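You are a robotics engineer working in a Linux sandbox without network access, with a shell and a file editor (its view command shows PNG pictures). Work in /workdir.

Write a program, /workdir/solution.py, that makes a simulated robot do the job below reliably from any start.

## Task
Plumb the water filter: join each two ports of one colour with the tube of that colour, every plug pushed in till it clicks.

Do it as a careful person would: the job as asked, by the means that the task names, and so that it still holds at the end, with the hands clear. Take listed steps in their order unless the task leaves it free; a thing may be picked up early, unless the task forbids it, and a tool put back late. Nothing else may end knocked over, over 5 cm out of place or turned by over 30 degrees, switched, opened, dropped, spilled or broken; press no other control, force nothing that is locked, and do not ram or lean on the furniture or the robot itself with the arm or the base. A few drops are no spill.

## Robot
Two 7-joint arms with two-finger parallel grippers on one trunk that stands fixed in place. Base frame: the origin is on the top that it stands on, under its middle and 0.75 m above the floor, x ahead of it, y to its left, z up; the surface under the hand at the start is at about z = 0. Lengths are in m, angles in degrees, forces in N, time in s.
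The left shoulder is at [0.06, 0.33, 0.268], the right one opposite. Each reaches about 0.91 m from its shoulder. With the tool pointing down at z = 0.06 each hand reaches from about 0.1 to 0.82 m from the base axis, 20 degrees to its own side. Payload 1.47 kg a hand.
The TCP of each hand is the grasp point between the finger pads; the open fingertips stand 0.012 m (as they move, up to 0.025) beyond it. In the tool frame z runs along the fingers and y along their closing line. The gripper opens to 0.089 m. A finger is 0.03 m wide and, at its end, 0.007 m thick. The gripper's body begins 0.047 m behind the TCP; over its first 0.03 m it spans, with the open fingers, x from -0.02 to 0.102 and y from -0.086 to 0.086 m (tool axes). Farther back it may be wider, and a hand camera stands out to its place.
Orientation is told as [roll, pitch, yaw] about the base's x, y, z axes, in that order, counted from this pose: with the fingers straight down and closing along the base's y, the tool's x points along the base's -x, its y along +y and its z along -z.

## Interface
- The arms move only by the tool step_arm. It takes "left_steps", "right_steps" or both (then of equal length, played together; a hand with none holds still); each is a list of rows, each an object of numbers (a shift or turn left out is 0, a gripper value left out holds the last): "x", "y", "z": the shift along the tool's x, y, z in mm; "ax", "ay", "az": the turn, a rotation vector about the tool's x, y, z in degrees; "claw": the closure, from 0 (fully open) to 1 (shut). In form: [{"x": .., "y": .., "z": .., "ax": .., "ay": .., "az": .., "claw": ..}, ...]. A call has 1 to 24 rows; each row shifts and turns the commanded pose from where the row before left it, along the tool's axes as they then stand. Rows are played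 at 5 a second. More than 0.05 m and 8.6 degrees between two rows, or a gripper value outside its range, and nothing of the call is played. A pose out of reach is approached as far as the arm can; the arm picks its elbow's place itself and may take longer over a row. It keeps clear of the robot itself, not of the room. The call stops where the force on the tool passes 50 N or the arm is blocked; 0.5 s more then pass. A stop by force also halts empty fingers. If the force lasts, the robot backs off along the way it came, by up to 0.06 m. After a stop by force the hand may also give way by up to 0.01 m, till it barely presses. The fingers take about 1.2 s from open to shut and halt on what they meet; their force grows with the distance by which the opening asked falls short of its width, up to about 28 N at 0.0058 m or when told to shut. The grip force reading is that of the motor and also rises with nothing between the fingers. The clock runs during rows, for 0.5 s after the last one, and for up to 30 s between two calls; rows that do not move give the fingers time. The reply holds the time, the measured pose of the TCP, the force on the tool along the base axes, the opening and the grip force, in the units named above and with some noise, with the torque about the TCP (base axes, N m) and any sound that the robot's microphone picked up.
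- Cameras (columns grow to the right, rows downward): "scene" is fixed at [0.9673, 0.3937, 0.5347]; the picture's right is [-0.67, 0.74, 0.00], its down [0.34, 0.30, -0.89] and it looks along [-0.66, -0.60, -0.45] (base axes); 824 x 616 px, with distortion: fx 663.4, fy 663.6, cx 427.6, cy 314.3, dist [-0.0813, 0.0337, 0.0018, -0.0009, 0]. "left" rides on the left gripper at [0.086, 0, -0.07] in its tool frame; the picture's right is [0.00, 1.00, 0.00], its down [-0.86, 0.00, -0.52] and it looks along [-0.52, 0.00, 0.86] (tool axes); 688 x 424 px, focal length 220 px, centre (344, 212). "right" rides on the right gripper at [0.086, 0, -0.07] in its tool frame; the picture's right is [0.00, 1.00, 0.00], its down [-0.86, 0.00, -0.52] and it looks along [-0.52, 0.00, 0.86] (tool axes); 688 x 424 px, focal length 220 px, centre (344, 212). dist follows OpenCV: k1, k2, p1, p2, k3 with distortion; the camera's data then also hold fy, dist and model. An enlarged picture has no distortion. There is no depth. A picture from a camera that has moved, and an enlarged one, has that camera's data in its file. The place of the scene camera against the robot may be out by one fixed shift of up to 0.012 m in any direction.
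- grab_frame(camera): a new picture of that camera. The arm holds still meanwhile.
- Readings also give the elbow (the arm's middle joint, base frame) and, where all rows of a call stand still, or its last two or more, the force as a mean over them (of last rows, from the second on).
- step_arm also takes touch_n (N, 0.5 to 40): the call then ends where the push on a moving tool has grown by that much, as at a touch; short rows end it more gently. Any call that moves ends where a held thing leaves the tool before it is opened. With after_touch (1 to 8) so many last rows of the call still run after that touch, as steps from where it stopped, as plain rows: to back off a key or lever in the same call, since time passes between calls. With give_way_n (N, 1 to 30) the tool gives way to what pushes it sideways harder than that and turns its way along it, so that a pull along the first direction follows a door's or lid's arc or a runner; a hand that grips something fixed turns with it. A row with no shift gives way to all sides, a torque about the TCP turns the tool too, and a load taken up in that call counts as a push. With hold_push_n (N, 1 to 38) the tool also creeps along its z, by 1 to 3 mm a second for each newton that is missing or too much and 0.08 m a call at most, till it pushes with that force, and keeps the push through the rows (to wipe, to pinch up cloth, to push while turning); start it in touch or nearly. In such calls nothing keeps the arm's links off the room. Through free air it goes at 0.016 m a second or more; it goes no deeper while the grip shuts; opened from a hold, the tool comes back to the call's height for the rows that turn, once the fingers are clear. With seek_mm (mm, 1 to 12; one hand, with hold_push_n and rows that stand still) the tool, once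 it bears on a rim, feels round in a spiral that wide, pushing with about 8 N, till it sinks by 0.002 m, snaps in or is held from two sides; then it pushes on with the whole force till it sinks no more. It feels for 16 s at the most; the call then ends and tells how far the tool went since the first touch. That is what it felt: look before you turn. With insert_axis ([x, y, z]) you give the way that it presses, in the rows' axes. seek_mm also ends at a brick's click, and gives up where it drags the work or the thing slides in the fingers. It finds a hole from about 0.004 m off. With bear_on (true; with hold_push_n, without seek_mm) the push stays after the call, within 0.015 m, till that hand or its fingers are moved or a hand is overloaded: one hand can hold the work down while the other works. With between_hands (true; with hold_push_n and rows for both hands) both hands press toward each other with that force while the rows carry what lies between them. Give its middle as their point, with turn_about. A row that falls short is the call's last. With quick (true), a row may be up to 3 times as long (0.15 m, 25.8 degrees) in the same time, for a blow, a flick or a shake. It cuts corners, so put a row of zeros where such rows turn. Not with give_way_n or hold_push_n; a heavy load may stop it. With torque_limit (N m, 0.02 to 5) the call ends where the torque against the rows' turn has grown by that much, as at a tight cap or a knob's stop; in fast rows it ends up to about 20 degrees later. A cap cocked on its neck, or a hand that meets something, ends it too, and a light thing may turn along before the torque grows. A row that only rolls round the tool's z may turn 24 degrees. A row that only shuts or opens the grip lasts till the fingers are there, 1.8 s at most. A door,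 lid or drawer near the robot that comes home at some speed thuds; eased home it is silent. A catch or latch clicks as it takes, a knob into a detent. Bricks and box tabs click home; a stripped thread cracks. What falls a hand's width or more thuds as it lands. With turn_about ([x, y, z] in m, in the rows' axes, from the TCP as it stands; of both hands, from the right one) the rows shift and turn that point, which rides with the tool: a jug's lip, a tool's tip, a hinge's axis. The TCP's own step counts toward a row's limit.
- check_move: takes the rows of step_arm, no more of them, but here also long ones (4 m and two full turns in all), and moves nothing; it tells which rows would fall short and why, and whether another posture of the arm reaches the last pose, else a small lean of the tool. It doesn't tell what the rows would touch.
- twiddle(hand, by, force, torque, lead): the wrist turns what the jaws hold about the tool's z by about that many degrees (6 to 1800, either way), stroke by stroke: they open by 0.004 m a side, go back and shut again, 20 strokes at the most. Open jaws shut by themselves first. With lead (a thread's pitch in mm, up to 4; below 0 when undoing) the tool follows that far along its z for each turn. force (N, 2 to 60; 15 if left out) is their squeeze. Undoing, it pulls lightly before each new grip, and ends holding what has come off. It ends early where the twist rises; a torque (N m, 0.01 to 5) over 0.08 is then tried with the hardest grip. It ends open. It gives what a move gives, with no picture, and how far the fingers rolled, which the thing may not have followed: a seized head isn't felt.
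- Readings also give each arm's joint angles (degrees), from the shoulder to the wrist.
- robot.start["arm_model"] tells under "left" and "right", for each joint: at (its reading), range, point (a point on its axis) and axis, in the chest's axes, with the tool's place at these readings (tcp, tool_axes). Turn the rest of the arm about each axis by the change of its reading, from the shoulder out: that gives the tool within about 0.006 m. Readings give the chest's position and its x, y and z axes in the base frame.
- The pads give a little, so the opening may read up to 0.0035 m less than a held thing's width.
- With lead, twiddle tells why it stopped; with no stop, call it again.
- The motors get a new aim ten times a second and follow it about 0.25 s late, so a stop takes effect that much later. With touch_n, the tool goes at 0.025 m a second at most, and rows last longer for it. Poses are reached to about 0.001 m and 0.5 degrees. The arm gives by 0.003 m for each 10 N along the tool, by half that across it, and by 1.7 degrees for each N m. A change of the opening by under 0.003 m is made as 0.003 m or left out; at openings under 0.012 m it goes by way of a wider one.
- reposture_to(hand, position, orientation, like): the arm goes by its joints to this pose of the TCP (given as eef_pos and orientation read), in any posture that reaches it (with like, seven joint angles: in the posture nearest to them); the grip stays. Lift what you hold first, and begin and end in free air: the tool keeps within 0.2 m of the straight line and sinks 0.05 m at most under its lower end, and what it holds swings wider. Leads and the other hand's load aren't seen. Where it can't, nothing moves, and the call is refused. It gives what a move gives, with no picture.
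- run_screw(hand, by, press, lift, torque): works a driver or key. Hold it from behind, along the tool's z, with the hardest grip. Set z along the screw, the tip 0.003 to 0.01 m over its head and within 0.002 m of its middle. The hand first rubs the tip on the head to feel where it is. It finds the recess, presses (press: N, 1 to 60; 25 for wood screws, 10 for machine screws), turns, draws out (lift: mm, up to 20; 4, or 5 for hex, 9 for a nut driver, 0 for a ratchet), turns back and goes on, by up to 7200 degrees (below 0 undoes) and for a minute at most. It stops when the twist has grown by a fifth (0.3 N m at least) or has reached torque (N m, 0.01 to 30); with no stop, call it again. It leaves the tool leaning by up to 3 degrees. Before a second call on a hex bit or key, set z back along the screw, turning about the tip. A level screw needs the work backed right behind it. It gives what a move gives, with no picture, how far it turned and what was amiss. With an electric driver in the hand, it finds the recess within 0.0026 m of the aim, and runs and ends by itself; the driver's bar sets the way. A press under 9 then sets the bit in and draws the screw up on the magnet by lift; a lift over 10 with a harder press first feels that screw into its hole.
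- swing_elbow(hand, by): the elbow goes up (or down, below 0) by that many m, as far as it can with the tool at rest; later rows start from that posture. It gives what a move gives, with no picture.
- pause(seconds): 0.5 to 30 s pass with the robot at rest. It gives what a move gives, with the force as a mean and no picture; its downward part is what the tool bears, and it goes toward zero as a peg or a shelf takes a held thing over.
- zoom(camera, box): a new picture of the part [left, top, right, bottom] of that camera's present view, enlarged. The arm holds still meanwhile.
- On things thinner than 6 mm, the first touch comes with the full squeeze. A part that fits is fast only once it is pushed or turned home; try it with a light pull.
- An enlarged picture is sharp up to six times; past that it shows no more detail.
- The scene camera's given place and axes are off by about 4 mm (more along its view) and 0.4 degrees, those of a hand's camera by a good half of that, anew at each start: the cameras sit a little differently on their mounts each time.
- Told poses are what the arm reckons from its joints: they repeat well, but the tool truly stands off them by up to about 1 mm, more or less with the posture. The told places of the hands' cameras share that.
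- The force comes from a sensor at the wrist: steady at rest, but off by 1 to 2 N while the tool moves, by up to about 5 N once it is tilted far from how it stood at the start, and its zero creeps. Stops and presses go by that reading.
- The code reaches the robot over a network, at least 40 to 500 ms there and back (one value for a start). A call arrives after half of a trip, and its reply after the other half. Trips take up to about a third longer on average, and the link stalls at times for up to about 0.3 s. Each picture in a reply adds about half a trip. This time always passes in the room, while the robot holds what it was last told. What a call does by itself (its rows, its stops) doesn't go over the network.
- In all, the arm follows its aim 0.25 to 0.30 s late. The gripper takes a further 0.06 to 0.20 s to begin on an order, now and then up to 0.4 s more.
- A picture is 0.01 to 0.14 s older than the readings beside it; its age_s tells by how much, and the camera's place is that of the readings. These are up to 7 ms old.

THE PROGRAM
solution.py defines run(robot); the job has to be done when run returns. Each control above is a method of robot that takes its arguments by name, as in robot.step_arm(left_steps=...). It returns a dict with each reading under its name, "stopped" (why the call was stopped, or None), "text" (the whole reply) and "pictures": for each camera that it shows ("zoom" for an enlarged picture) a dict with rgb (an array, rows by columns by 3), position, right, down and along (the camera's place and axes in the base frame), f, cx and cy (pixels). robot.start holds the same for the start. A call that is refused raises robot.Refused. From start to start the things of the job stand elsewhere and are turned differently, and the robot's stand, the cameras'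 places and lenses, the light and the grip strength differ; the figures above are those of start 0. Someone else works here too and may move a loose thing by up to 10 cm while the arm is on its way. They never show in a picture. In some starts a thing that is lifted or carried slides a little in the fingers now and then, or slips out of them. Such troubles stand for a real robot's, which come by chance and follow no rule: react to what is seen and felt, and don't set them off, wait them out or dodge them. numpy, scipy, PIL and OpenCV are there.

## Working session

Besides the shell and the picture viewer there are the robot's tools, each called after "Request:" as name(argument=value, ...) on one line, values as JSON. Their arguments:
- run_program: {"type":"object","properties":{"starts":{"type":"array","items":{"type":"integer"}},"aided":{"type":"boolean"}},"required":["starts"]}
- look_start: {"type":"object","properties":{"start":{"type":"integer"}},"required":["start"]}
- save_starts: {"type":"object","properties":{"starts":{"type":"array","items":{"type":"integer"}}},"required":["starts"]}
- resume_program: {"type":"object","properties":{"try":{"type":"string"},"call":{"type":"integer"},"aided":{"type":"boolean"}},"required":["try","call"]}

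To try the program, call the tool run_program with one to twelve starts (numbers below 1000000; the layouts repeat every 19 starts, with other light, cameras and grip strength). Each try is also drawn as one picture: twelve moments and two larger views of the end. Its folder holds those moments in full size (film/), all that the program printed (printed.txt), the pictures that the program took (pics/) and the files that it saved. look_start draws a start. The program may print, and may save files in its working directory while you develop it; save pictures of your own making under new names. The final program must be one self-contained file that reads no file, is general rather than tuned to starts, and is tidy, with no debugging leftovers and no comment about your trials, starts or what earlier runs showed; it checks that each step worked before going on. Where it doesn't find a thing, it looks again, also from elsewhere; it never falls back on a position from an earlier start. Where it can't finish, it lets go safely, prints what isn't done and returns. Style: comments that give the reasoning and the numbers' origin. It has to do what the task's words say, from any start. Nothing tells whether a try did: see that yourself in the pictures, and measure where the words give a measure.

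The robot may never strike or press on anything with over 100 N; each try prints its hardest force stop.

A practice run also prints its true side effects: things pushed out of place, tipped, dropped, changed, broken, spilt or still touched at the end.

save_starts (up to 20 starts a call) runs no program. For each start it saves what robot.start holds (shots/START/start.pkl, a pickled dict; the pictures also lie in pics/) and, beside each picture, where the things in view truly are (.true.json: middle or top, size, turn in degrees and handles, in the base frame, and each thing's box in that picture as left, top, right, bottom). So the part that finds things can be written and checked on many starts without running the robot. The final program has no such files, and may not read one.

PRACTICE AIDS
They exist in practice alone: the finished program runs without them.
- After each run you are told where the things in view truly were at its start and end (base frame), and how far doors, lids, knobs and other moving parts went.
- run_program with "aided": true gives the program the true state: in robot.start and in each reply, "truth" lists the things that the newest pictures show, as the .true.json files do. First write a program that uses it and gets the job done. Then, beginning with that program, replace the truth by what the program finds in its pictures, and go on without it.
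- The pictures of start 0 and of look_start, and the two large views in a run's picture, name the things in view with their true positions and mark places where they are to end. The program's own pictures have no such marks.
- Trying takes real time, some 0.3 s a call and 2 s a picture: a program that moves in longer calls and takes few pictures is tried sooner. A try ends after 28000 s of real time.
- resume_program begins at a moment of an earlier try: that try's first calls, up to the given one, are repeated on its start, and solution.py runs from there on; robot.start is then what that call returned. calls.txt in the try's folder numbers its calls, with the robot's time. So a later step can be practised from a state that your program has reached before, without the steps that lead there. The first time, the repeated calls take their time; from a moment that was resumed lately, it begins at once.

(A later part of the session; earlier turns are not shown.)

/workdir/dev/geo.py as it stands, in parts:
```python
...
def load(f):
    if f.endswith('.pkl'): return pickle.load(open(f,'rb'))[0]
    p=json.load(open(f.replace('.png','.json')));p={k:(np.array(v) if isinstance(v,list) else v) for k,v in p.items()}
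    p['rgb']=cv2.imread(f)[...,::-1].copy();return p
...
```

```bash
cd /workdir && cat dev/q3_job.py
```

```text
OPEN_GAP = 0.022
FINGERTIP = 0.0245
GRIP_BACK = 0.005
LEAN = 4.0
CARRY_Z = 0.125
WIDE_BOX, CLOSE_BOX, HELD_BOX = (120, 5, 568, 281), (229, 130, 459, 272), (272, 215, 416, 304)
HAND = np.array([(x, side * y, z) for side in (-1, 1) for x, y, z in (
    (-0.015, 0.02, 0.025), (0.015, 0.02, 0.025), (-0.02, 0.035, -0.02), (0.02, 0.035, -0.02), (-0.02, 0.065, -0.047),
    (0.102, 0.065, -0.047), (-0.04, 0.065, -0.1), (0.04, 0.065, -0.1), (-0.04, 0.03, -0.083), (0.12, 0.03, -0.08))])


class Retry(Exception):
    """A step did not work; the job goes on with a new survey."""


def log(*a):
    print(*[np.round(x, 1) if isinstance(x, (np.ndarray, float, np.floating)) else x for x in a], flush=True)


class Job:
    def __init__(self, robot):
        self.robot, self.rig = robot, Rig(robot)
        self.arms, self.state = self.rig.arms, self.rig.state
        self.filter, self.colours = None, None
        self.joined = set()
        self.failures = []

    def other(self, arm):
        return self.arms[arm is self.arms[0]]

    def lookout(self, arm):
        return self.filter.place(0.12, arm.side * 0.25, 0.29), self.filter.angle, -10.0

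    def parking(self, arm):
        return np.array([0.38, arm.side * 0.52, 0.33]), 0.0, 0.0

    def prepare(self):
        scene = View(self.robot.start["pictures"]["scene"])
        self.filter = match_filter([scene])
        self.rig.move({arm: [self.lookout(arm)] for arm in self.arms})
        views = [arm.look(WIDE_BOX) for arm in self.arms]
        for arm, view in zip(self.arms, views):
            arm.balance = view.balance
        self.colours = read_colours(views + [scene], self.filter)
        self.filter = match_filter(views, self.colours)
        log("".join(COLOURS[c][0] for c in self.colours))
        for arm in self.arms:
            self.calibrate(arm)
            arm.grip(OPEN_GAP)

    def calibrate(self, arm):
        unit = self.filter
        middle = np.clip(arm.side * 0.12, *(arm.shoulder[1] - unit.middle[1] + np.array([-0.25, 0.25])))
        sights = []
        for out, along, z, turn, lean in ((0.2, 0, 0.2, 0, 22), (0.13, -0.08, 0.1, -35, 15), (0.13, 0.08, 0.1, 35, 15),
                                          (0.06, 0, 0.095, 0, 10)):
            pose = unit.place(out, middle + along, z), unit.angle + turn, lean
            self.rig.move({arm: [pose], self.other(arm): [self.parking(self.other(arm))]})
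            view = arm.look()
            seen = see_ports(view, unit, self.colours)
            if seen:
                sights.append((view, seen))

        def residuals(p):
            errors = [p[4:7] / 0.01, p[7:] / 0.017, [(p[3] - PORT_Z) / 0.003]]
            for view, seen in sights:
                view.correct(p[4:])
                errors.append(disc_errors(view, Filter(*p[:4]), seen))
            return np.concatenate(errors)

        fit = least_squares(residuals, [*unit.middle[:2], unit.angle, PORT_Z, *np.zeros(6)], loss="soft_l1",
                            f_scale=0.5, x_scale=[0.001, 0.001, 0.1] + [0.001] * 7)
        self.filter, arm.fix = Filter(*fit.x[:4]), fit.x[4:]
        print(arm.name, "fix", np.round(arm.fix, 5).tolist(), "bal", np.round(arm.balance.astype(float), 3).tolist())
        log("cal", [len(s) for _, s in sights], "rms um", fit.fun[7:].std() * 1000, self.filter.middle * 1000, self.filter.angle)
        arm.move(arm.shifted(UP * 0.1))

    def locate_filter(self, views):
        for search in (False, True):
            unit = match_filter(views, self.colours) if search else self.filter
            if unit is None:
                break
            sights = [(view, seen) for view in views if (seen := see_ports(view, unit, self.colours))]
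            if sum(len(seen) for _, seen in sights) < 2:
                continue

            def residuals(p):
                return np.concatenate([disc_errors(view, Filter(*p), seen) for view, seen in sights]
                                      + [[(p[3] - PORT_Z) / 0.003, (p[2] - unit.angle) / 3]])

            fit = least_squares(residuals, [*unit.middle[:2], unit.angle, PORT_Z], loss="soft_l1", f_scale=0.5,
                                x_scale=[0.001, 0.001, 0.1, 0.001])
            self.filter = Filter(*fit.x)
            log("   filter", self.filter.middle * 1000, round(self.filter.angle, 2), [list(s) for _, s in sights], "rms um", int(fit.fun[:-2].std() * 1000), "searched" * search)
            return True
        log("   filter not seen")
        return False

    def survey(self):
        self.rig.move({arm: [self.lookout(arm)] for arm in self.arms})
        views = [arm.look(WIDE_BOX) for arm in self.arms]
        self.locate_filter(views)
        found = []
        for view in views:
            plan = Plan([view], REST_Z, view.origin - [0.3, 0.45, 0], view.origin + [0.2, 0.45, 0])
            out, along = self.filter.local(plan.points)
            plan.layers[:, (out < 0.003) & (np.abs(along) < 0.37)] = 0
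            for colour in {self.colours[port] for port in range(PORTS) if port not in self.joined}:
                for plug in find_plugs(plan, colour):
                    plug.clutter = clutter(plan, plug)
                    plug.score -= 0.1 * abs(plug.middle[1] - view.origin[1])
                    found.append(plug)
        plugs = []
        for plug in sorted(found, key=lambda p: -p.score):
            mates = [p for p in plugs if p.colour == plug.colour]
            if plug.score > 0.62 and len(mates) < len(self.open_ports(plug.colour)) and all(
                    np.linalg.norm(plug.tip - p.tip) > 0.012 for p in mates):
                plugs.append(plug)
        log(f"t={self.state['clock']:.0f} survey", " | ".join(self.tell(p) + f" c{p.clutter:.2f}" for p in sorted(plugs, key=lambda p: p.middle[1])))
        return plugs

    def tell(self, p):
        d, s = self.filter.local(p.middle)
        return f"{COLOURS[p.colour][0]} d{d*1000:.0f} s{s*1000:.0f} a{wrap(p.angle - self.filter.angle):.0f} q{p.score:.2f}"

    def open_ports(self, colour):
        return [port for port in range(PORTS) if self.colours[port] == colour and port not in self.joined]

    def port_for(self, plug, plugs):
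        ports = self.open_ports(plug.colour)
        mate = next((p for p in plugs if p.colour == plug.colour and p is not plug), None)
        if len(ports) == 1 or mate is None:
            return min(ports, key=lambda port: np.linalg.norm(self.filter.port(port) - plug.middle))
        apart = plug.middle - mate.middle + 0.08 * (plug.back - mate.back)
        return ports[int(np.cross(plug.back + mate.back + 0.2 * self.filter.out, apart)[2] > 0)]

    def hand_is_clear(self, position, angle, lean):
        points = position + HAND @ tool_axes(angle, lean).T
        out, along = self.filter.local(points)
        low = ((out < 0.004) & (points[:, 2] < 0.086)) | ((out < -0.026) & (points[:, 2] < 0.24))
        return not (low & (np.abs(along) < 0.39)).any()

    def grasp_pose(self, plug, angle, lean):
        axes = tool_axes(angle, lean)
        return plug.middle + plug.back * GRIP_BACK - axes[:, 2] * (FINGERTIP - 0.006), angle, lean

    def close_looks(self, plug, angle):
        above = plug.middle * [1, 1, 0] + heading(angle) * 0.012 + UP * 0.1
        return [(above + heading(angle + 90) * side, angle, 8.0) for side in (-0.022, 0.022)]

    def approach(self, arm, plug):
        """(angle, lean) with which this arm can take the plug, or None."""
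        bearing = arm.bearing(plug.middle)
        if np.linalg.norm((plug.middle - arm.shoulder)[:2]) > 0.74:
            return None
        for lean in (LEAN, -10.0):
            for skew in (0, 15, -15, 30, -30, 45, -45):
                angle = bearing + wrap(plug.angle + skew - bearing)
                looks, grasp = self.close_looks(plug, angle), self.grasp_pose(plug, angle, lean)
                if abs(angle - bearing) < 160 and all(self.hand_is_clear(*pose) for pose in looks + [grasp]):
                    if arm.reaches(*looks, grasp):
                        return angle, lean
                    break
        return None

    def port_pose(self, port):
        return self.filter.port(port) + self.filter.out * 0.05 + UP * 0.02, self.filter.angle, LEAN

    def serves(self, arm, port):
        along = self.filter.local(self.filter.port(port))[1]
        return arm.side * along > -0.18 and np.linalg.norm((self.port_pose(port)[0] - arm.shoulder)[:2]) < 0.6

    def choose(self, plugs):
        options = []
        for plug in plugs:
            port = self.port_for(plug, plugs)
            cost = 3 * plug.clutter + 2 * (1 - plug.score) + np.linalg.norm(self.filter.port(port) - plug.middle)
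            cost -= 0.8 * (len(self.open_ports(plug.colour)) == 1)
            cost += 0.6 * sum(p.colour == plug.colour and np.linalg.norm(p.middle - plug.middle) < 0.02 for p in self.failures)
            for arm in self.arms:
                far = np.linalg.norm((plug.middle - arm.shoulder)[:2]) + np.linalg.norm((self.filter.port(port) - arm.shoulder)[:2])
                options.append((cost + 0.2 * far + 0.7 * (not self.serves(arm, port)), plug, port, arm))
        for _, plug, port, arm in sorted(options, key=lambda option: option[0]):
            way = self.approach(arm, plug)
            if way:
                return plug, port, arm, way
        return None

    def inspect(self, arm, plug, angle):
        views = []
        for pose in self.close_looks(plug, angle):
            self.rig.move({arm: [pose], self.other(arm): [self.parking(self.other(arm))]})
            views.append(arm.look(CLOSE_BOX))
        best = None
        for height in np.arange(REST_Z, 0.05, 0.006):
            plan = Plan(views, height, plug.middle - 0.07, plug.middle + 0.07)
            for other in find_plugs(plan, plug.colour):
                other.score -= 4 * np.linalg.norm((other.tip - plug.tip)[:2]) + abs(wrap(other.angle - plug.angle)) / 300
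                if best is None or other.score > best.score:
                    best = other
        if best is None or best.score < 0.45:
            raise Retry("the plug is no longer where it was seen")
        fitted = fit_plug(views, best, lambda p: [p.pitch / 15])
        fitted.score = best.score
        log("   close", self.tell(fitted), "z", fitted.middle[2] * 1000, "pitch", fitted.pitch, "seen", fitted.seen * 100)
        return fitted

    def pick(self, arm, plug, angle, lean):
        seen = self.inspect(arm, plug, angle)
        angle += wrap(seen.angle - plug.angle)
        for tilt in np.linspace(np.clip(-seen.pitch, -20, 15), 0, 5):
            pose = self.grasp_pose(seen, angle, lean + tilt)
            if self.hand_is_clear(*pose):
                break
        arm.move((pose[0] + UP * 0.05, *pose[1:]), (pose[0] + UP * 0.02, *pose[1:]))
        touched = arm.feel(-UP * (0.02 if seen.middle[2] > 0.01 else 0.022), 0.003, 3.0)
        log("   down", touched, (arm.position - pose[0]) * 1000, "z", arm.position[2] * 1000, arm.read("ft_force"))
        arm.grip(0.0)
        gap = float(arm.read("finger_gap"))
        middle, back = arm.axes.T @ (seen.middle - arm.position), arm.axes.T @ seen.back
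        self.held = seen.colour, middle * [1, 0, 1], back * [1, 0, 1] / np.linalg.norm(back[[0, 2]])
        log("   gap", gap * 1000, "held", middle * 1000, arm.read("ft_force"))
        arm.move((arm.aim * [1, 1, 0] + UP * CARRY_Z, arm.angle, arm.lean), step=0.025)
        return 0.011 < float(arm.read("finger_gap")) < 0.0162

    def held_plug(self, arm):
        colour, middle, back = self.held
        back = arm.axes @ back
        return Plug(colour, arm.position + arm.axes @ middle, angle_of(back), np.degrees(np.arcsin(back[2])))

    def measure_held(self, arm, on_face=False):
        view, plug = arm.look(HELD_BOX), self.held_plug(arm)
        shift, match = find_tip(view, plug)
        if match < 0.4:
            log("   tip match", match * 100)
            raise Retry("the plug is not seen between the fingers")
        if on_face:
            shift = view.on_plane(view.project(plug.tip + shift), self.filter.middle, self.filter.out) - plug.tip
        self.held = plug.colour, self.held[1] + arm.axes.T @ shift, self.held[2]
        log("   in hand", self.held[1] * 1000, "tip moved", shift * 1000, "match", int(match * 100), "gap", arm.read("finger_gap") * 1000)

    def facing(self, port, distance):
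        """The hand's pose that has the held plug square to the port, its tip `distance` from the face."""
        _, middle, back = self.held
        lean = float(np.clip(np.degrees(np.arctan2(-back[2], back[0])), 0, 30))
        angle = self.filter.angle + np.degrees(np.arcsin(back[1]))
        tip = middle - back * (BODY / 2 + STEM)
        return self.filter.port(port) + self.filter.out * distance - tool_axes(angle, lean) @ tip, angle, lean

    def steady(self, arm, port):
        along = self.filter.local(self.filter.port(port))[1]
        spot = self.filter.place(-0.02, np.clip(along - 0.25 * np.sign(along), -0.06, 0.03), 0.125)
        arm.move((spot + UP * 0.18 + self.filter.out * 0.04, self.filter.angle, 0.0), (spot, self.filter.angle, 0.0))
        rest = arm.force[2]
        if not arm.feel(-UP * 0.03, 0.003, 3.0):
            raise Retry("the filter's top was not felt")
        force = arm.force[2] - rest
        for _ in range(5):
            if force > 18:
                break
            force = arm.lean_on(-UP * min((22 - force) / 4000, 0.004))[2] - rest
        log("   steady z", arm.position[2] * 1000, "force", force)

    def push(self, arm, port):
        """Pushes the stem in step by step. True at the click; False if the tip stands on the face."""
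        out = self.filter.out
        arm.move(self.facing(port, 0.002))
        rest = arm.lean_on(0 * out)
        trace = []
        for _ in range(30):
            depth = -self.filter.local(self.held_plug(arm).tip)[0]
            force = arm.lean_on(-out * 0.002) - rest
            depth = -self.filter.local(self.held_plug(arm).tip)[0]
            clicked = "snap" in self.state["text"] or "click" in self.state["text"]
            trace.append(f"{depth*1000:.1f}:{force @ out:.0f}")
            missed = force @ out > 8 and depth < 0.005
            if clicked or missed or force @ out > 32 or depth > STEM + 0.006:
                break
        log("   push", " ".join(trace), "click" * clicked, "side", force, "holder", self.other(arm).force[2])
        if missed:
            arm.lean_on(out * 0.002)
            return False
        pull = arm.lean_on(out * ((arm.position - arm.aim) @ out + 0.003)) - rest
        log("   pull", pull)
        if not clicked and pull @ out > -3:
            raise Retry("the plug did not click")
        arm.lean_on(-out * 0.002)
        return True

    def insert(self, arm, port):
        position, angle, lean = self.facing(port, 0.012)
        arm.move((position * [1, 1, 0] + UP * CARRY_Z, angle, lean), step=0.03)
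        log("   carried", arm.read("ft_force"), arm.read("finger_gap") * 1000)
        if abs(self.filter.local(self.filter.port(port))[1]) > 0.18:
            self.steady(self.other(arm), port)
        self.locate_filter([arm.look()])
        position, angle, lean = self.facing(port, 0.008)
        arm.move((position * [1, 1, 0] + UP * CARRY_Z, angle, lean), (position, angle, lean), step=0.02)
        self.locate_filter([arm.look()])
        self.measure_held(arm)
        for _ in range(4):
            if self.push(arm, port):
                self.joined.add(port)
                arm.grip(OPEN_GAP)
                return
            self.measure_held(arm, on_face=True)
            arm.move(arm.shifted(self.filter.out * 0.006))
        raise Retry("the stem did not find the bore")

    def lay_down(self, arm, port):
        along = self.filter.local(self.filter.port(port))[1]
        spot = self.filter.place(0.13, np.clip(along, -0.1, 0.1), 0.0)
        arm.move((spot + UP * CARRY_Z, self.filter.angle, LEAN), (spot + UP * 0.06, self.filter.angle, LEAN), step=0.03)
        arm.feel(-UP * 0.03, 0.004, 3.0)
        arm.grip(OPEN_GAP)

    def withdraw(self):
        for arm in self.arms:
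            if arm.read("finger_gap") < OPEN_GAP - 0.004:
                arm.grip(OPEN_GAP)
            if arm.aim[2] < 0.2:
                out = max(0.06 - self.filter.local(arm.aim)[0], 0)
                arm.move(arm.shifted(UP * 0.05), (arm.aim * [1, 1, 0] + self.filter.out * out + UP * 0.22, arm.angle, arm.lean), step=0.035)

    def plumb(self):
        self.prepare()
        for _ in range(20):
            plugs = self.survey()
            if len(self.joined) == PORTS:
                break
            choice = self.choose(plugs)
            if choice is None:
                log("no choice")
                break
            plug, port, arm, (angle, lean) = choice
            log(">>", self.tell(plug), "port", port, arm.name, "skew", wrap(angle - plug.angle), "lean", lean, "call", self.robot.calls)
            try:
                good = self.pick(arm, plug, angle, lean)
                if good and lean == LEAN and self.serves(arm, port):
                    self.insert(arm, port)
                elif arm.read("finger_gap") > 0.004:
                    self.lay_down(arm, port)
            except (Retry, Blocked) as trouble:
                log("!!", trouble)
                self.failures.append(plug)
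            self.withdraw()
            self.robot.grab_frame(camera="scene") if 0 else None
        log("joined", sorted(self.joined))


def clutter(plan, plug):
    offsets = spots(range(-11, 22, 3), (-19, -16, -13, -10.5, 10.5, 13, 16, 19))
    points = plug.middle + offsets[:, :1] * plug.back + offsets[:, 1:] * heading(plug.angle + 90)
    return float(np.mean([plan.at(layer, points) for layer in plan.layers[:WHITE]], 1).sum())


def run(robot):
    Job(robot).plumb()
```

```bash
cd /workdir && cat dev/g3.py && cat dev/t6.py && cat dev/top.py dev/mont.py dev/lay.py
```

```text
HELD_BOX = (263, 222, 425, 322)
def truth(self, colour, tag):
    r = self.robot.grab_frame(camera="scene")
    out = []
    for t in r.get("truth", []):
        if t["name"].startswith(colour):
            d, s = self.filter.local(np.array(t["centre"]))
            if "plug" in t["name"]:
                out.append(f"plug d{d*1000:.0f} s{s*1000:.0f} z{t['centre'][2]*1000:.0f} yaw{t['yaw']} tilt{t['tilt']}")
            else:
                out.append("tube " + str([[int(v * 1000) for v in (*self.filter.local(np.array(c)), c[2])] for c in t["corners"]]))
    log("   TRUE", tag, out)

def push(self, arm, port):
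    out = self.filter.out
    arm.move(self.facing(port, 0.002))
    rest = arm.lean_on(0 * out)
    first = arm.position
    force = np.zeros(3)
    frame = np.array([out, self.filter.along, UP])
    for _ in range(30):
        side = force - out * (force @ out)
        force = arm.lean_on(-out * 0.0015 + np.clip(side / 4000, -0.001, 0.001)) - rest
        depth = -self.filter.local(self.held_plug(arm).tip)[0]
        clicked = "snap" in self.state["text"] or "click" in self.state["text"]
        log("      ", depth * 1000, frame @ force, "pos", frame @ (arm.position - first) * 1000, "aim", frame @ (arm.aim - first) * 1000, "T", arm.read("torque") * 100, "click" * clicked)
        missed = force @ out > 8 and depth < 0.004
        if clicked or missed or force @ out > 30 or depth > STEM + 0.004:
            break
    if missed:
        arm.lean_on(out * 0.003)
        return False
    if not clicked:
        raise Retry("no click")
    return True
Job.push = push
Job.steady = lambda *a: None

def plumb(self):
    self.prepare()
    for name, a, b in (("purple", 9, 11), ("blue", 10, 6), ("green", 3, 7)):
      try:
        colour = COLOURS.index(name)
        sigma = np.sign(b - a)
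        plug = min([p for p in self.survey() if p.colour == colour], key=lambda p: sigma * p.middle[1])
        arm = self.arms[a < 5]
        angle, lean = self.approach(arm, plug)
        self.pick(arm, plug, angle, lean)
        u = self.filter
        sa = u.local(u.port(a))[1]
        for z in (0.125, 0.2, 0.25, 0.3):
            arm.move((arm.aim * [1, 1, 0] + UP * z, arm.angle, arm.lean), step=0.025)
            if name == "purple" or z == 0.3: truth(self, name, f"z{z}")
        arm.move((u.place(0.06, sa + sigma * 0.12, 0.3), u.angle, LEAN), step=0.025)
        truth(self, name, "above"); self.robot.pause(seconds=2); truth(self, name, "above+2s")
        for z in (0.2, 0.15, 0.11):
            arm.move((u.place(0.06, sa + sigma * 0.12, z), u.angle, LEAN), step=0.015)
            truth(self, name, f"down{z}")
        arm.move((u.place(0.06, sa, 0.11), u.angle, LEAN), step=0.015)
        truth(self, name, "swept")
        globals()["CARRY_Z"] = 0.1
        self.insert(arm, a)
        self.withdraw()
        truth(self, name, "inserted")
        plug = max([p for p in self.survey() if p.colour == colour], key=lambda p: p.score)
        arm = self.arms[b < 5]
        angle, lean = self.approach(arm, plug)
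        self.pick(arm, plug, angle, lean)
        self.insert(arm, b)
        self.withdraw()
        truth(self, name, "both")
      except (Retry, Blocked) as t:
        log("!!", t); self.withdraw()
Job.plumb = plumb
from q1_see import *
import pickle,glob,sys,time
def crossings(plan):
    masks = plan.layers[:WHITE] > 0.4
    disc = cv2.getStructuringElement(cv2.MORPH_ELLIPSE, (int(0.02 / plan.cell) | 1,) * 2)
    out={}
    for colour, mask in enumerate(masks):
        count, pieces, stats, _ = cv2.connectedComponentsWithStats(mask.astype(np.uint8))
        large = [i for i in range(1, count) if stats[i, cv2.CC_STAT_AREA] * plan.cell ** 2 > 30e-6]
        gaps = sum(cv2.dilate((pieces == i).astype(np.uint8), disc) for i in large) > 1 if large else np.zeros_like(mask)
        for other in range(WHITE):
            n=(gaps & masks[other]).sum()
            if other != colour and n>8: out[COLOURS[other][0]+'>'+COLOURS[colour][0]]=int(n)
        out[COLOURS[colour][0]]=len(large)
    return out
PAL=np.array([(255,0,0),(255,140,0),(255,255,0),(0,200,0),(0,80,255),(200,0,255),(255,255,255)],float)
ims=[]
for s in map(int,sys.argv[2:]):
    st=pickle.load(open(f'../shots/{s}/start.pkl','rb')); u=match_filter([View(st['pictures']['scene'])])
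    row=[]
    for f in ('d003_right_over2','d001_left_over2'):
        v=View(pickle.load(open(f'../runs/009_start{s}/{f}.pkl','rb'))['pic'])
        plan=Plan([v],0.004,v.origin-[.22,.36,0],v.origin+[.14,.36,0])
        out,along=u.local(plan.points); plan.layers[:,(out<0.015)&(abs(along)<0.37)]=0
        t=time.time();c=crossings(plan);print(s,f[5:9],c,round(time.time()-t,2))
        row.append(np.hstack([v.sample(plan.points),np.einsum('kij,kc->ijc',(plan.layers[:6]>0.4)*1.0,PAL[:6])]))
    im=np.hstack([r[:360,:720] for r in row]).clip(0,255).astype(np.uint8).copy(); im2=np.hstack([r[:360,-720:] for r in row]).clip(0,255).astype(np.uint8)
    im=np.where(im2.any(-1,keepdims=True),im2,im).copy()
    cv2.putText(im,str(s),(5,25),0,1,(255,255,255),2); ims.append(im)
cv2.imwrite(sys.argv[1],np.vstack(ims)[...,::-1])
import json,glob,pickle,sys
sys.path.insert(0,'/workdir/dev')
from q1_see import *
ims=[]
for s in map(int,sys.argv[2:]):
    st=pickle.load(open(f'shots/{s}/start.pkl','rb'))
    v=View(st['pictures']['scene']); u=match_filter([v])
    d,a=np.meshgrid(np.arange(-0.1,0.45,0.003),np.arange(-0.75,0.75,0.003),indexing='ij')
    pts=u.middle*[1,1,0]+d[...,None]*u.out+a[...,None]*u.along
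    im=v.sample(pts); im=(255*(im/255)**0.6).astype(np.uint8)[...,::-1].copy()
    for k in (0,.1,.2,.3): cv2.line(im,(0,int((k+.1)/.003)),(14,int((k+.1)/.003)),(0,255,255)); cv2.line(im,(243,int((k+.1)/.003)),(257,int((k+.1)/.003)),(0,255,255))
    for k in np.arange(-.7,.71,.1): cv2.line(im,(int((k+.75)/.003),175),(int((k+.75)/.003),183),(0,255,255))
    cv2.putText(im,str(s),(20,15),0,.5,(0,255,255)); ims.append(im)
while len(ims)%3: ims.append(ims[0]*0)
cv2.imwrite(sys.argv[1],np.vstack([np.hstack(ims[i:i+3]) for i in range(0,len(ims),3)]))
import sys
from PIL import Image, ImageDraw
out=sys.argv[1]; cols=int(sys.argv[2]); sc=float(sys.argv[3]); fs=sys.argv[4:]
ims=[Image.open(f).convert('RGB') for f in fs]
ims=[i.resize((int(i.width*sc),int(i.height*sc)),Image.LANCZOS) for i in ims]
w=max(i.width for i in ims);h=max(i.height for i in ims)
W=Image.new('RGB',(w*cols,h*((len(ims)+cols-1)//cols)))
for k,i in enumerate(ims):
    ImageDraw.Draw(i).text((3,3),fs[k].split('/')[-1],fill=(255,255,0))
    W.paste(i,(w*(k%cols),h*(k//cols)))
W.save(out)
import json,glob,pickle,sys
sys.path.insert(0,'/workdir/dev')
from q1_see import *
img=np.full((4*330,5*440,3),235,np.uint8)
BGR=dict(red=(0,0,220),orange=(0,130,255),yellow=(0,200,200),green=(0,160,0),blue=(220,60,0),purple=(160,0,140))
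for s in range(19):
    st=pickle.load(open(f'shots/{s}/start.pkl','rb'))
    v=View(st['pictures']['scene']); u=match_filter([v])
    names={}
    for f in glob.glob(f'shots/{s}/pics/*.true.json'):
        for t in json.load(open(f))['things']:
            names[(t['name'],tuple(t['centre']))]=t
    ox,oy=(s%5)*440,(s//5)*330
    P=lambda p:(int(ox+220+p[1]*400),int(oy+20+p[0]*400))
    for i in range(12): cv2.circle(img,P(u.port(i)),5,(0,0,0),1)
    out=[]
    for (n,c),t in names.items():
        col=n.split()[0]
        if col in BGR and 'plug' in n:
            cv2.circle(img,P(c),4,BGR[col],-1); out.append((round(u.local(np.array(c))[1]*1000),round(u.local(np.array(c))[0]*1000),col[0]))
        elif col in BGR: cv2.circle(img,P(c),3,BGR[col],1); cv2.polylines(img,[np.array([P(k) for k in t['corners']])],True,BGR[col],1)
    for sy in(-.33,.33): cv2.circle(img,P((0.06,sy)),6,(0,0,0),-1)
    cv2.putText(img,str(s),(ox+5,oy+20),0,0.6,(0,0,0))
    print(s,np.round(u.middle[:2],3),u.angle,' '.join(f'{c}{a}/{d}' for a,d,c in sorted(out)), {n for n,_ in names if n.split()[0] not in BGR})
cv2.imwrite('/tmp/lay1.png',cv2.resize(img,None,fx=.75,fy=.75,interpolation=cv2.INTER_AREA))
```

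```bash
cd /workdir && python3 dev/top.py /tmp/m108.png $(seq 0 18) && python3 dev/lay.py 2>&1 | cut -c1-220; ls runs | tail -30
```

```text
0 [ 0.302 -0.186] 3.0 r-249/68 g-235/219 r-189/59 g-175/213 o-107/178 o-38/162 b113/116 y156/194 b168/143 y191/182 set()
1 [0.294 0.046] -1.0 g-419/75 g-359/83 r-278/76 r-223/101 o-105/117 b-84/54 o-50/134 b-24/58 y75/175 y106/127 set()
2 [0.306 0.078] 2.0 g-238/161 r-175/59 g-175/177 r-115/60 o21/117 b44/53 o81/126 b90/59 y142/59 y202/68 set()
3 [ 0.298 -0.05 ] 1.0 g-260/180 g-202/166 r-133/62 r-91/44 o-40/82 o24/100 b80/44 b140/43 y193/85 y250/101 set()
4 [0.286 0.078] 1.0 g-358/123 r-314/37 g-300/149 r-254/43 o-213/30 o-153/31 b-53/44 b0/73 y104/96 y160/119 set()
5 [0.29  0.062] -4.0 g-294/102 g-235/114 r-178/95 r-118/84 o-54/133 o4/116 b93/71 b153/71 y190/96 y250/86 set()
6 [0.282 0.09 ] -4.0 g-382/122 g-329/95 r-222/128 r-166/108 o-105/142 o-45/142 b10/101 b70/91 y154/69 y179/64 set()
7 [0.306 0.094] -1.0 g-328/117 g-275/146 r-209/148 r-156/121 o-75/159 o-68/193 b68/55 b106/74 y151/99 y210/106 set()
8 [0.318 0.074] -1.0 g-323/115 g-273/148 r-105/162 o-90/75 r-44/168 o-30/87 b46/85 b73/84 y214/73 y253/96 set()
9 [ 0.31  -0.082] -3.0 g-346/158 g-287/165 r-251/103 r-192/91 o-120/89 o-61/95 b-15/104 b44/95 y107/121 y168/124 set()
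10 [ 0.282 -0.058] 0.0 g-339/54 g-280/65 r-180/163 r-125/186 o-91/82 o-31/77 b21/109 y48/45 y74/51 b85/107 set()
11 [ 0.322 -0.07 ] -2.0 g-320/194 g-238/183 r-163/134 r-111/158 o-42/136 o16/148 b53/47 b112/55 y155/125 y215/118 set()
12 [0.302 0.058] -3.0 g-430/79 g-373/100 o-192/68 r-191/136 o-132/66 r-131/134 b-8/81 b52/75 y97/66 y157/63 set()
13 [0.29  0.062] -1.0 g-347/94 g-289/86 r-166/99 r-106/91 o-43/148 o-6/114 b82/97 b118/105 y219/80 y279/72 set()
14 [0.342 0.066] -1.0 g-323/110 g-263/101 r-192/92 r-133/82 o-53/35 o6/39 b107/73 b147/72 y175/51 y226/19 set()
15 [ 0.27  -0.126] 3.0 g-317/66 g-259/83 r-190/52 r-130/53 o-90/129 o-30/137 b38/122 b93/98 y194/124 y252/116 set()
16 [0.302 0.086] 6.0 g-379/73 g-325/66 r-267/141 r-219/182 o-162/105 o-122/92 b-51/135 b0/175 y123/114 y181/117 set()
17 [0.306 0.058] -4.0 g-362/182 g-306/202 r-239/120 r-180/110 o-129/110 o-87/85 b63/93 b90/105 y104/91 y159/73 set()
18 [ 0.266 -0.014] 3.0 g-304/180 g-244/171 r-191/118 r-136/97 o-65/135 o-41/132 b55/82 b99/135 y155/144 y215/139 set()
008_start0
008_start12
008_start4
008_start8
009_start0
009_start1
009_start10
009_start11
009_start13
009_start14
009_start16
009_start17
009_start18
009_start2
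009_start6
009_start7
010_start14
010_start2
010_start5
011_start14
011_start2
011_start5
012_start14
012_start3
013_start14
013_start2
013_start5
014_start14
014_start5
014_start9
```

View /tmp/m108.png

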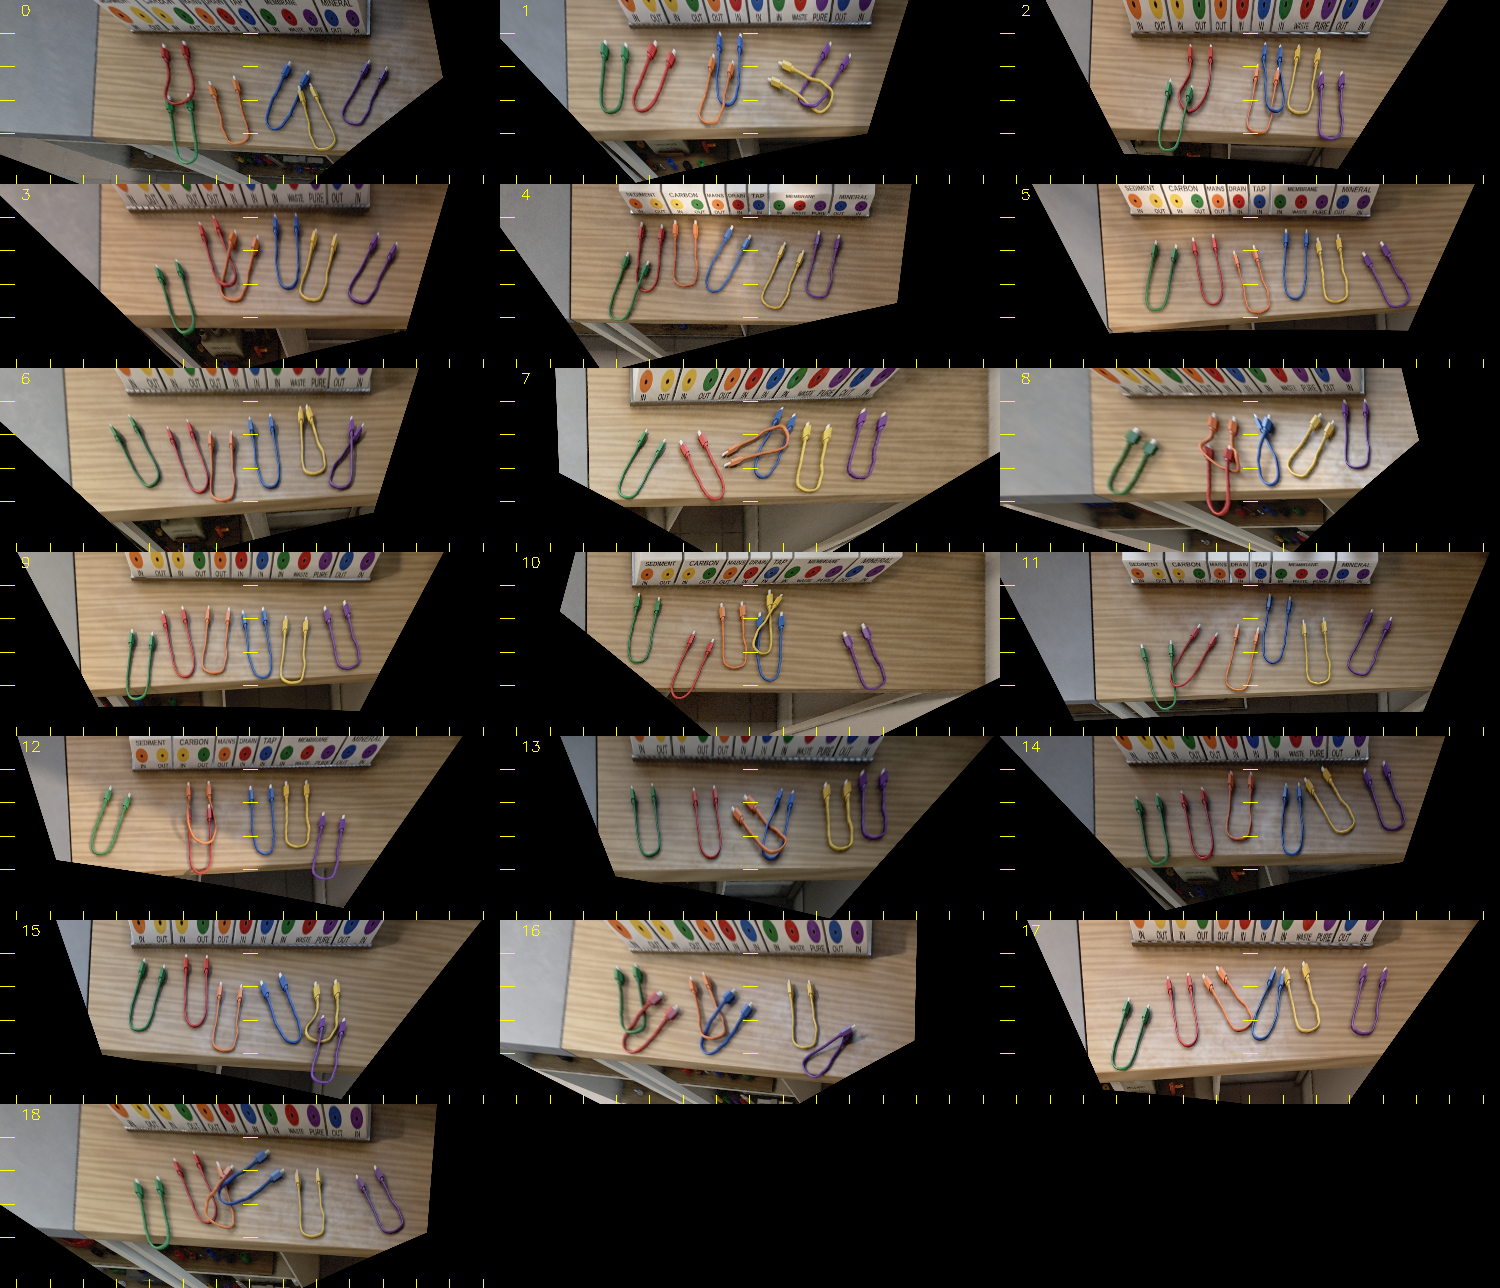

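```bash
cd /workdir && python3 -c "
import pickle,numpy as np
st=pickle.load(open('shots/0/start.pkl','rb'))
m=st['arm_model']['left']
for k,v in m.items(): print(k,v)
P=np.array(m['point']);print(np.linalg.norm(np.diff(P,axis=0),axis=1),np.linalg.norm(P-m['tcp'],axis=1))
"; grep -h survey runs/013_start14/log.txt | head -4 | cut -c1-420; sed -n 1,14p runs/014_start5/log.txt | cut -c1-250; ls runs/014_start5/pics | head -20; python3 -c "
from PIL import Image;import glob
for f in sorted(glob.glob('/workdir/runs/014_start5/pics/*.png'))[:14]: print(f[-20:],Image.open(f).size)"
```

```text
at [39.68, -15.02, 7.45, 104.01, 2.01, 90.85, -132.88]
range [[-175.0, 175.0], [-116.0, 118.0], [-175.0, 175.0], [-3.0, 181.0], [-175.0, 175.0], [-95.0, 178.0], [-175.0, 175.0]]
point [[0.06, 0.33, 0.0], [0.06, 0.33, 0.0], [0.0016, 0.3785, 0.283], [0.0359, 0.3411, 0.2965], [0.2672, 0.0902, 0.3792], [0.2672, 0.0902, 0.3792], [0.319, 0.0345, 0.2823]]
axis [[0.0, 0.0, -1.0], [0.6385, 0.7697, 0.0], [0.1994, -0.1654, -0.9659], [0.7294, 0.6832, 0.0336], [-0.6832, 0.7301, -0.0154], [0.7302, 0.6832, -0.0015], [0.0007, 0.0014, 1.0]]
slides [False, False, False, False, False, False, False]
tcp [0.3189, 0.0343, 0.1325]
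tool_axes [[-1.0, -0.0037, 0.0007], [-0.0037, 1.0, -0.0014], [-0.0007, -0.0014, -1.0]]
[0.         0.2930048  0.0525119  0.35112646 0.         0.12318823] [0.4147577  0.4147577  0.49173487 0.44845428 0.25818325 0.25818325
 0.14980017]
t=38 survey g d130 s-320 a10 q0.95 c0.00 | g d122 s-262 a10 q0.98 c0.00 | r d114 s-190 a10 q0.97 c0.03 | r d107 s-132 a10 q0.97 c0.02 | o d59 s-52 a-5 q0.93 c0.07 | o d64 s7 a-0 q0.92 c0.08 | b d101 s107 a-5 q0.97 c0.01 | b d99 s149 a5 q0.97 c0.00 | y d79 s179 a30 q0.91 c0.00 | y d47 s231 a30 q0.93 c0.00 | p d57 s351 a20 q0.97 c0.01 | p d36 s407 a20 q0.96 c0.04
t=92 survey g d129 s-320 a10 q0.98 c0.00 | g d121 s-262 a5 q0.96 c0.00 | r d115 s-190 a10 q0.98 c0.01 | r d107 s-130 a10 q0.96 c0.05 | o d59 s-52 a-5 q0.93 c0.05 | o d64 s6 a-5 q0.92 c0.08 | b d86 s129 a50 q0.98 c0.00 | y d80 s181 a30 q0.93 c0.00 | y d48 s231 a30 q0.93 c0.00 | p d57 s351 a20 q0.98 c0.02 | p d37 s407 a20 q0.97 c0.04
t=138 survey g d130 s-321 a10 q0.98 c0.00 | g d122 s-263 a10 q0.95 c0.00 | r d114 s-191 a10 q0.98 c0.00 | r d106 s-131 a10 q0.97 c0.06 | o d61 s-53 a-5 q0.94 c0.04 | o d65 s5 a-5 q0.91 c0.09 | y d80 s181 a30 q0.82 c0.00 | y d48 s231 a30 q0.82 c0.15 | p d58 s351 a20 q0.98 c0.01 | p d37 s407 a20 q0.97 c0.05
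t=201 survey g d129 s-327 a8 q0.97 c0.00 | g d125 s-267 a8 q0.98 c0.00 | r d119 s-196 a8 q0.96 c0.02 | r d112 s-136 a8 q0.97 c0.02 | o d67 s-57 a-7 q0.94 c0.05 | o d73 s1 a-7 q0.91 c0.10 | y d92 s175 a28 q0.70 c0.27 | y d64 s228 a28 q0.65 c0.26 | p d77 s320 a-42 q0.98 c0.01
oyygorbgrpbp
left fix [0.00069, -0.00294, -0.00302, -0.00047, -0.00011, 0.00722] bal [0.948, 1.01, 1.085]
cal [11, 6, 7, 5] rms um 124.7 [296.4  49.1  41.6] -4.5
right fix [0.00239, -0.00136, -0.00547, 0.00353, 0.00619, 0.00136] bal [0.949, 1.01, 1.091]
cal [11, 7, 6, 6] rms um 133.3 [296.6  51.   41. ] -4.5
   filter [297.7  49.8  42.2] -4.5 [[4, 5, 6, 8, 10], [0, 1, 3, 4, 5, 6, 7]] rms um 501 
t=37 survey g d103 s-281 a-11 q0.92 c0.00 | g d116 s-222 a-11 q0.98 c0.00 | r d95 s-163 a9 q0.95 c0.01 | r d85 s-104 a9 q0.97 c0.01 | o d134 s-38 a14 q0.97 c0.00 | o d117 s19 a14 q0.96 c0.01 | b d69 s104 a-1 q0.93 c0.00 | b d68 s165 a-1 q0.96 c0.00 |
   close p d130 s348 a30 q0.89 z 7.6 pitch 3.6 seen [75.4 75.7]
   down False [-0.1  0.  -0.8] z 25.7 [-0.2  0.3 -0.4]
   gap 14.8 held [-4.8  0.  18. ] [-0.1  0.2 -0.2]
   TRUE z0.125 ['tube [[256, 421, 71], [237, 461, 42], [113, 410, 15], [146, 357, 107]]']
   TRUE z0.2 ['tube [[258, 415, 144], [245, 455, 103], [140, 420, 33], [146, 357, 181]]']
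   TRUE z0.25 ['tube [[260, 414, 180], [253, 444, 137], [163, 428, 44], [146, 356, 232]]']
   TRUE z0.3 ['tube [[265, 410, 235], [262, 442, 193], [178, 438, 93], [146, 356, 282]]']
000_left.json
000_left.png
000_right.json
000_right.png
000_scene.json
000_scene.png
004_zoom.json
004_zoom.png
005_zoom.json
005_zoom.png
007_left.json
007_left.png
010_left.json
010_left.png
012_left.json
012_left.png
014_left.json
014_left.png
020_right.json
020_right.png
t5/pics/000_left.png (688, 424)
5/pics/000_right.png (688, 424)
5/pics/000_scene.png (824, 616)
t5/pics/004_zoom.png (688, 424)
t5/pics/005_zoom.png (688, 424)
t5/pics/007_left.png (688, 424)
t5/pics/010_left.png (688, 424)
t5/pics/012_left.png (688, 424)
t5/pics/014_left.png (688, 424)
5/pics/020_right.png (688, 424)
5/pics/022_right.png (688, 424)
5/pics/024_right.png (688, 424)
5/pics/027_right.png (688, 424)
t5/pics/032_zoom.png (688, 424)
```

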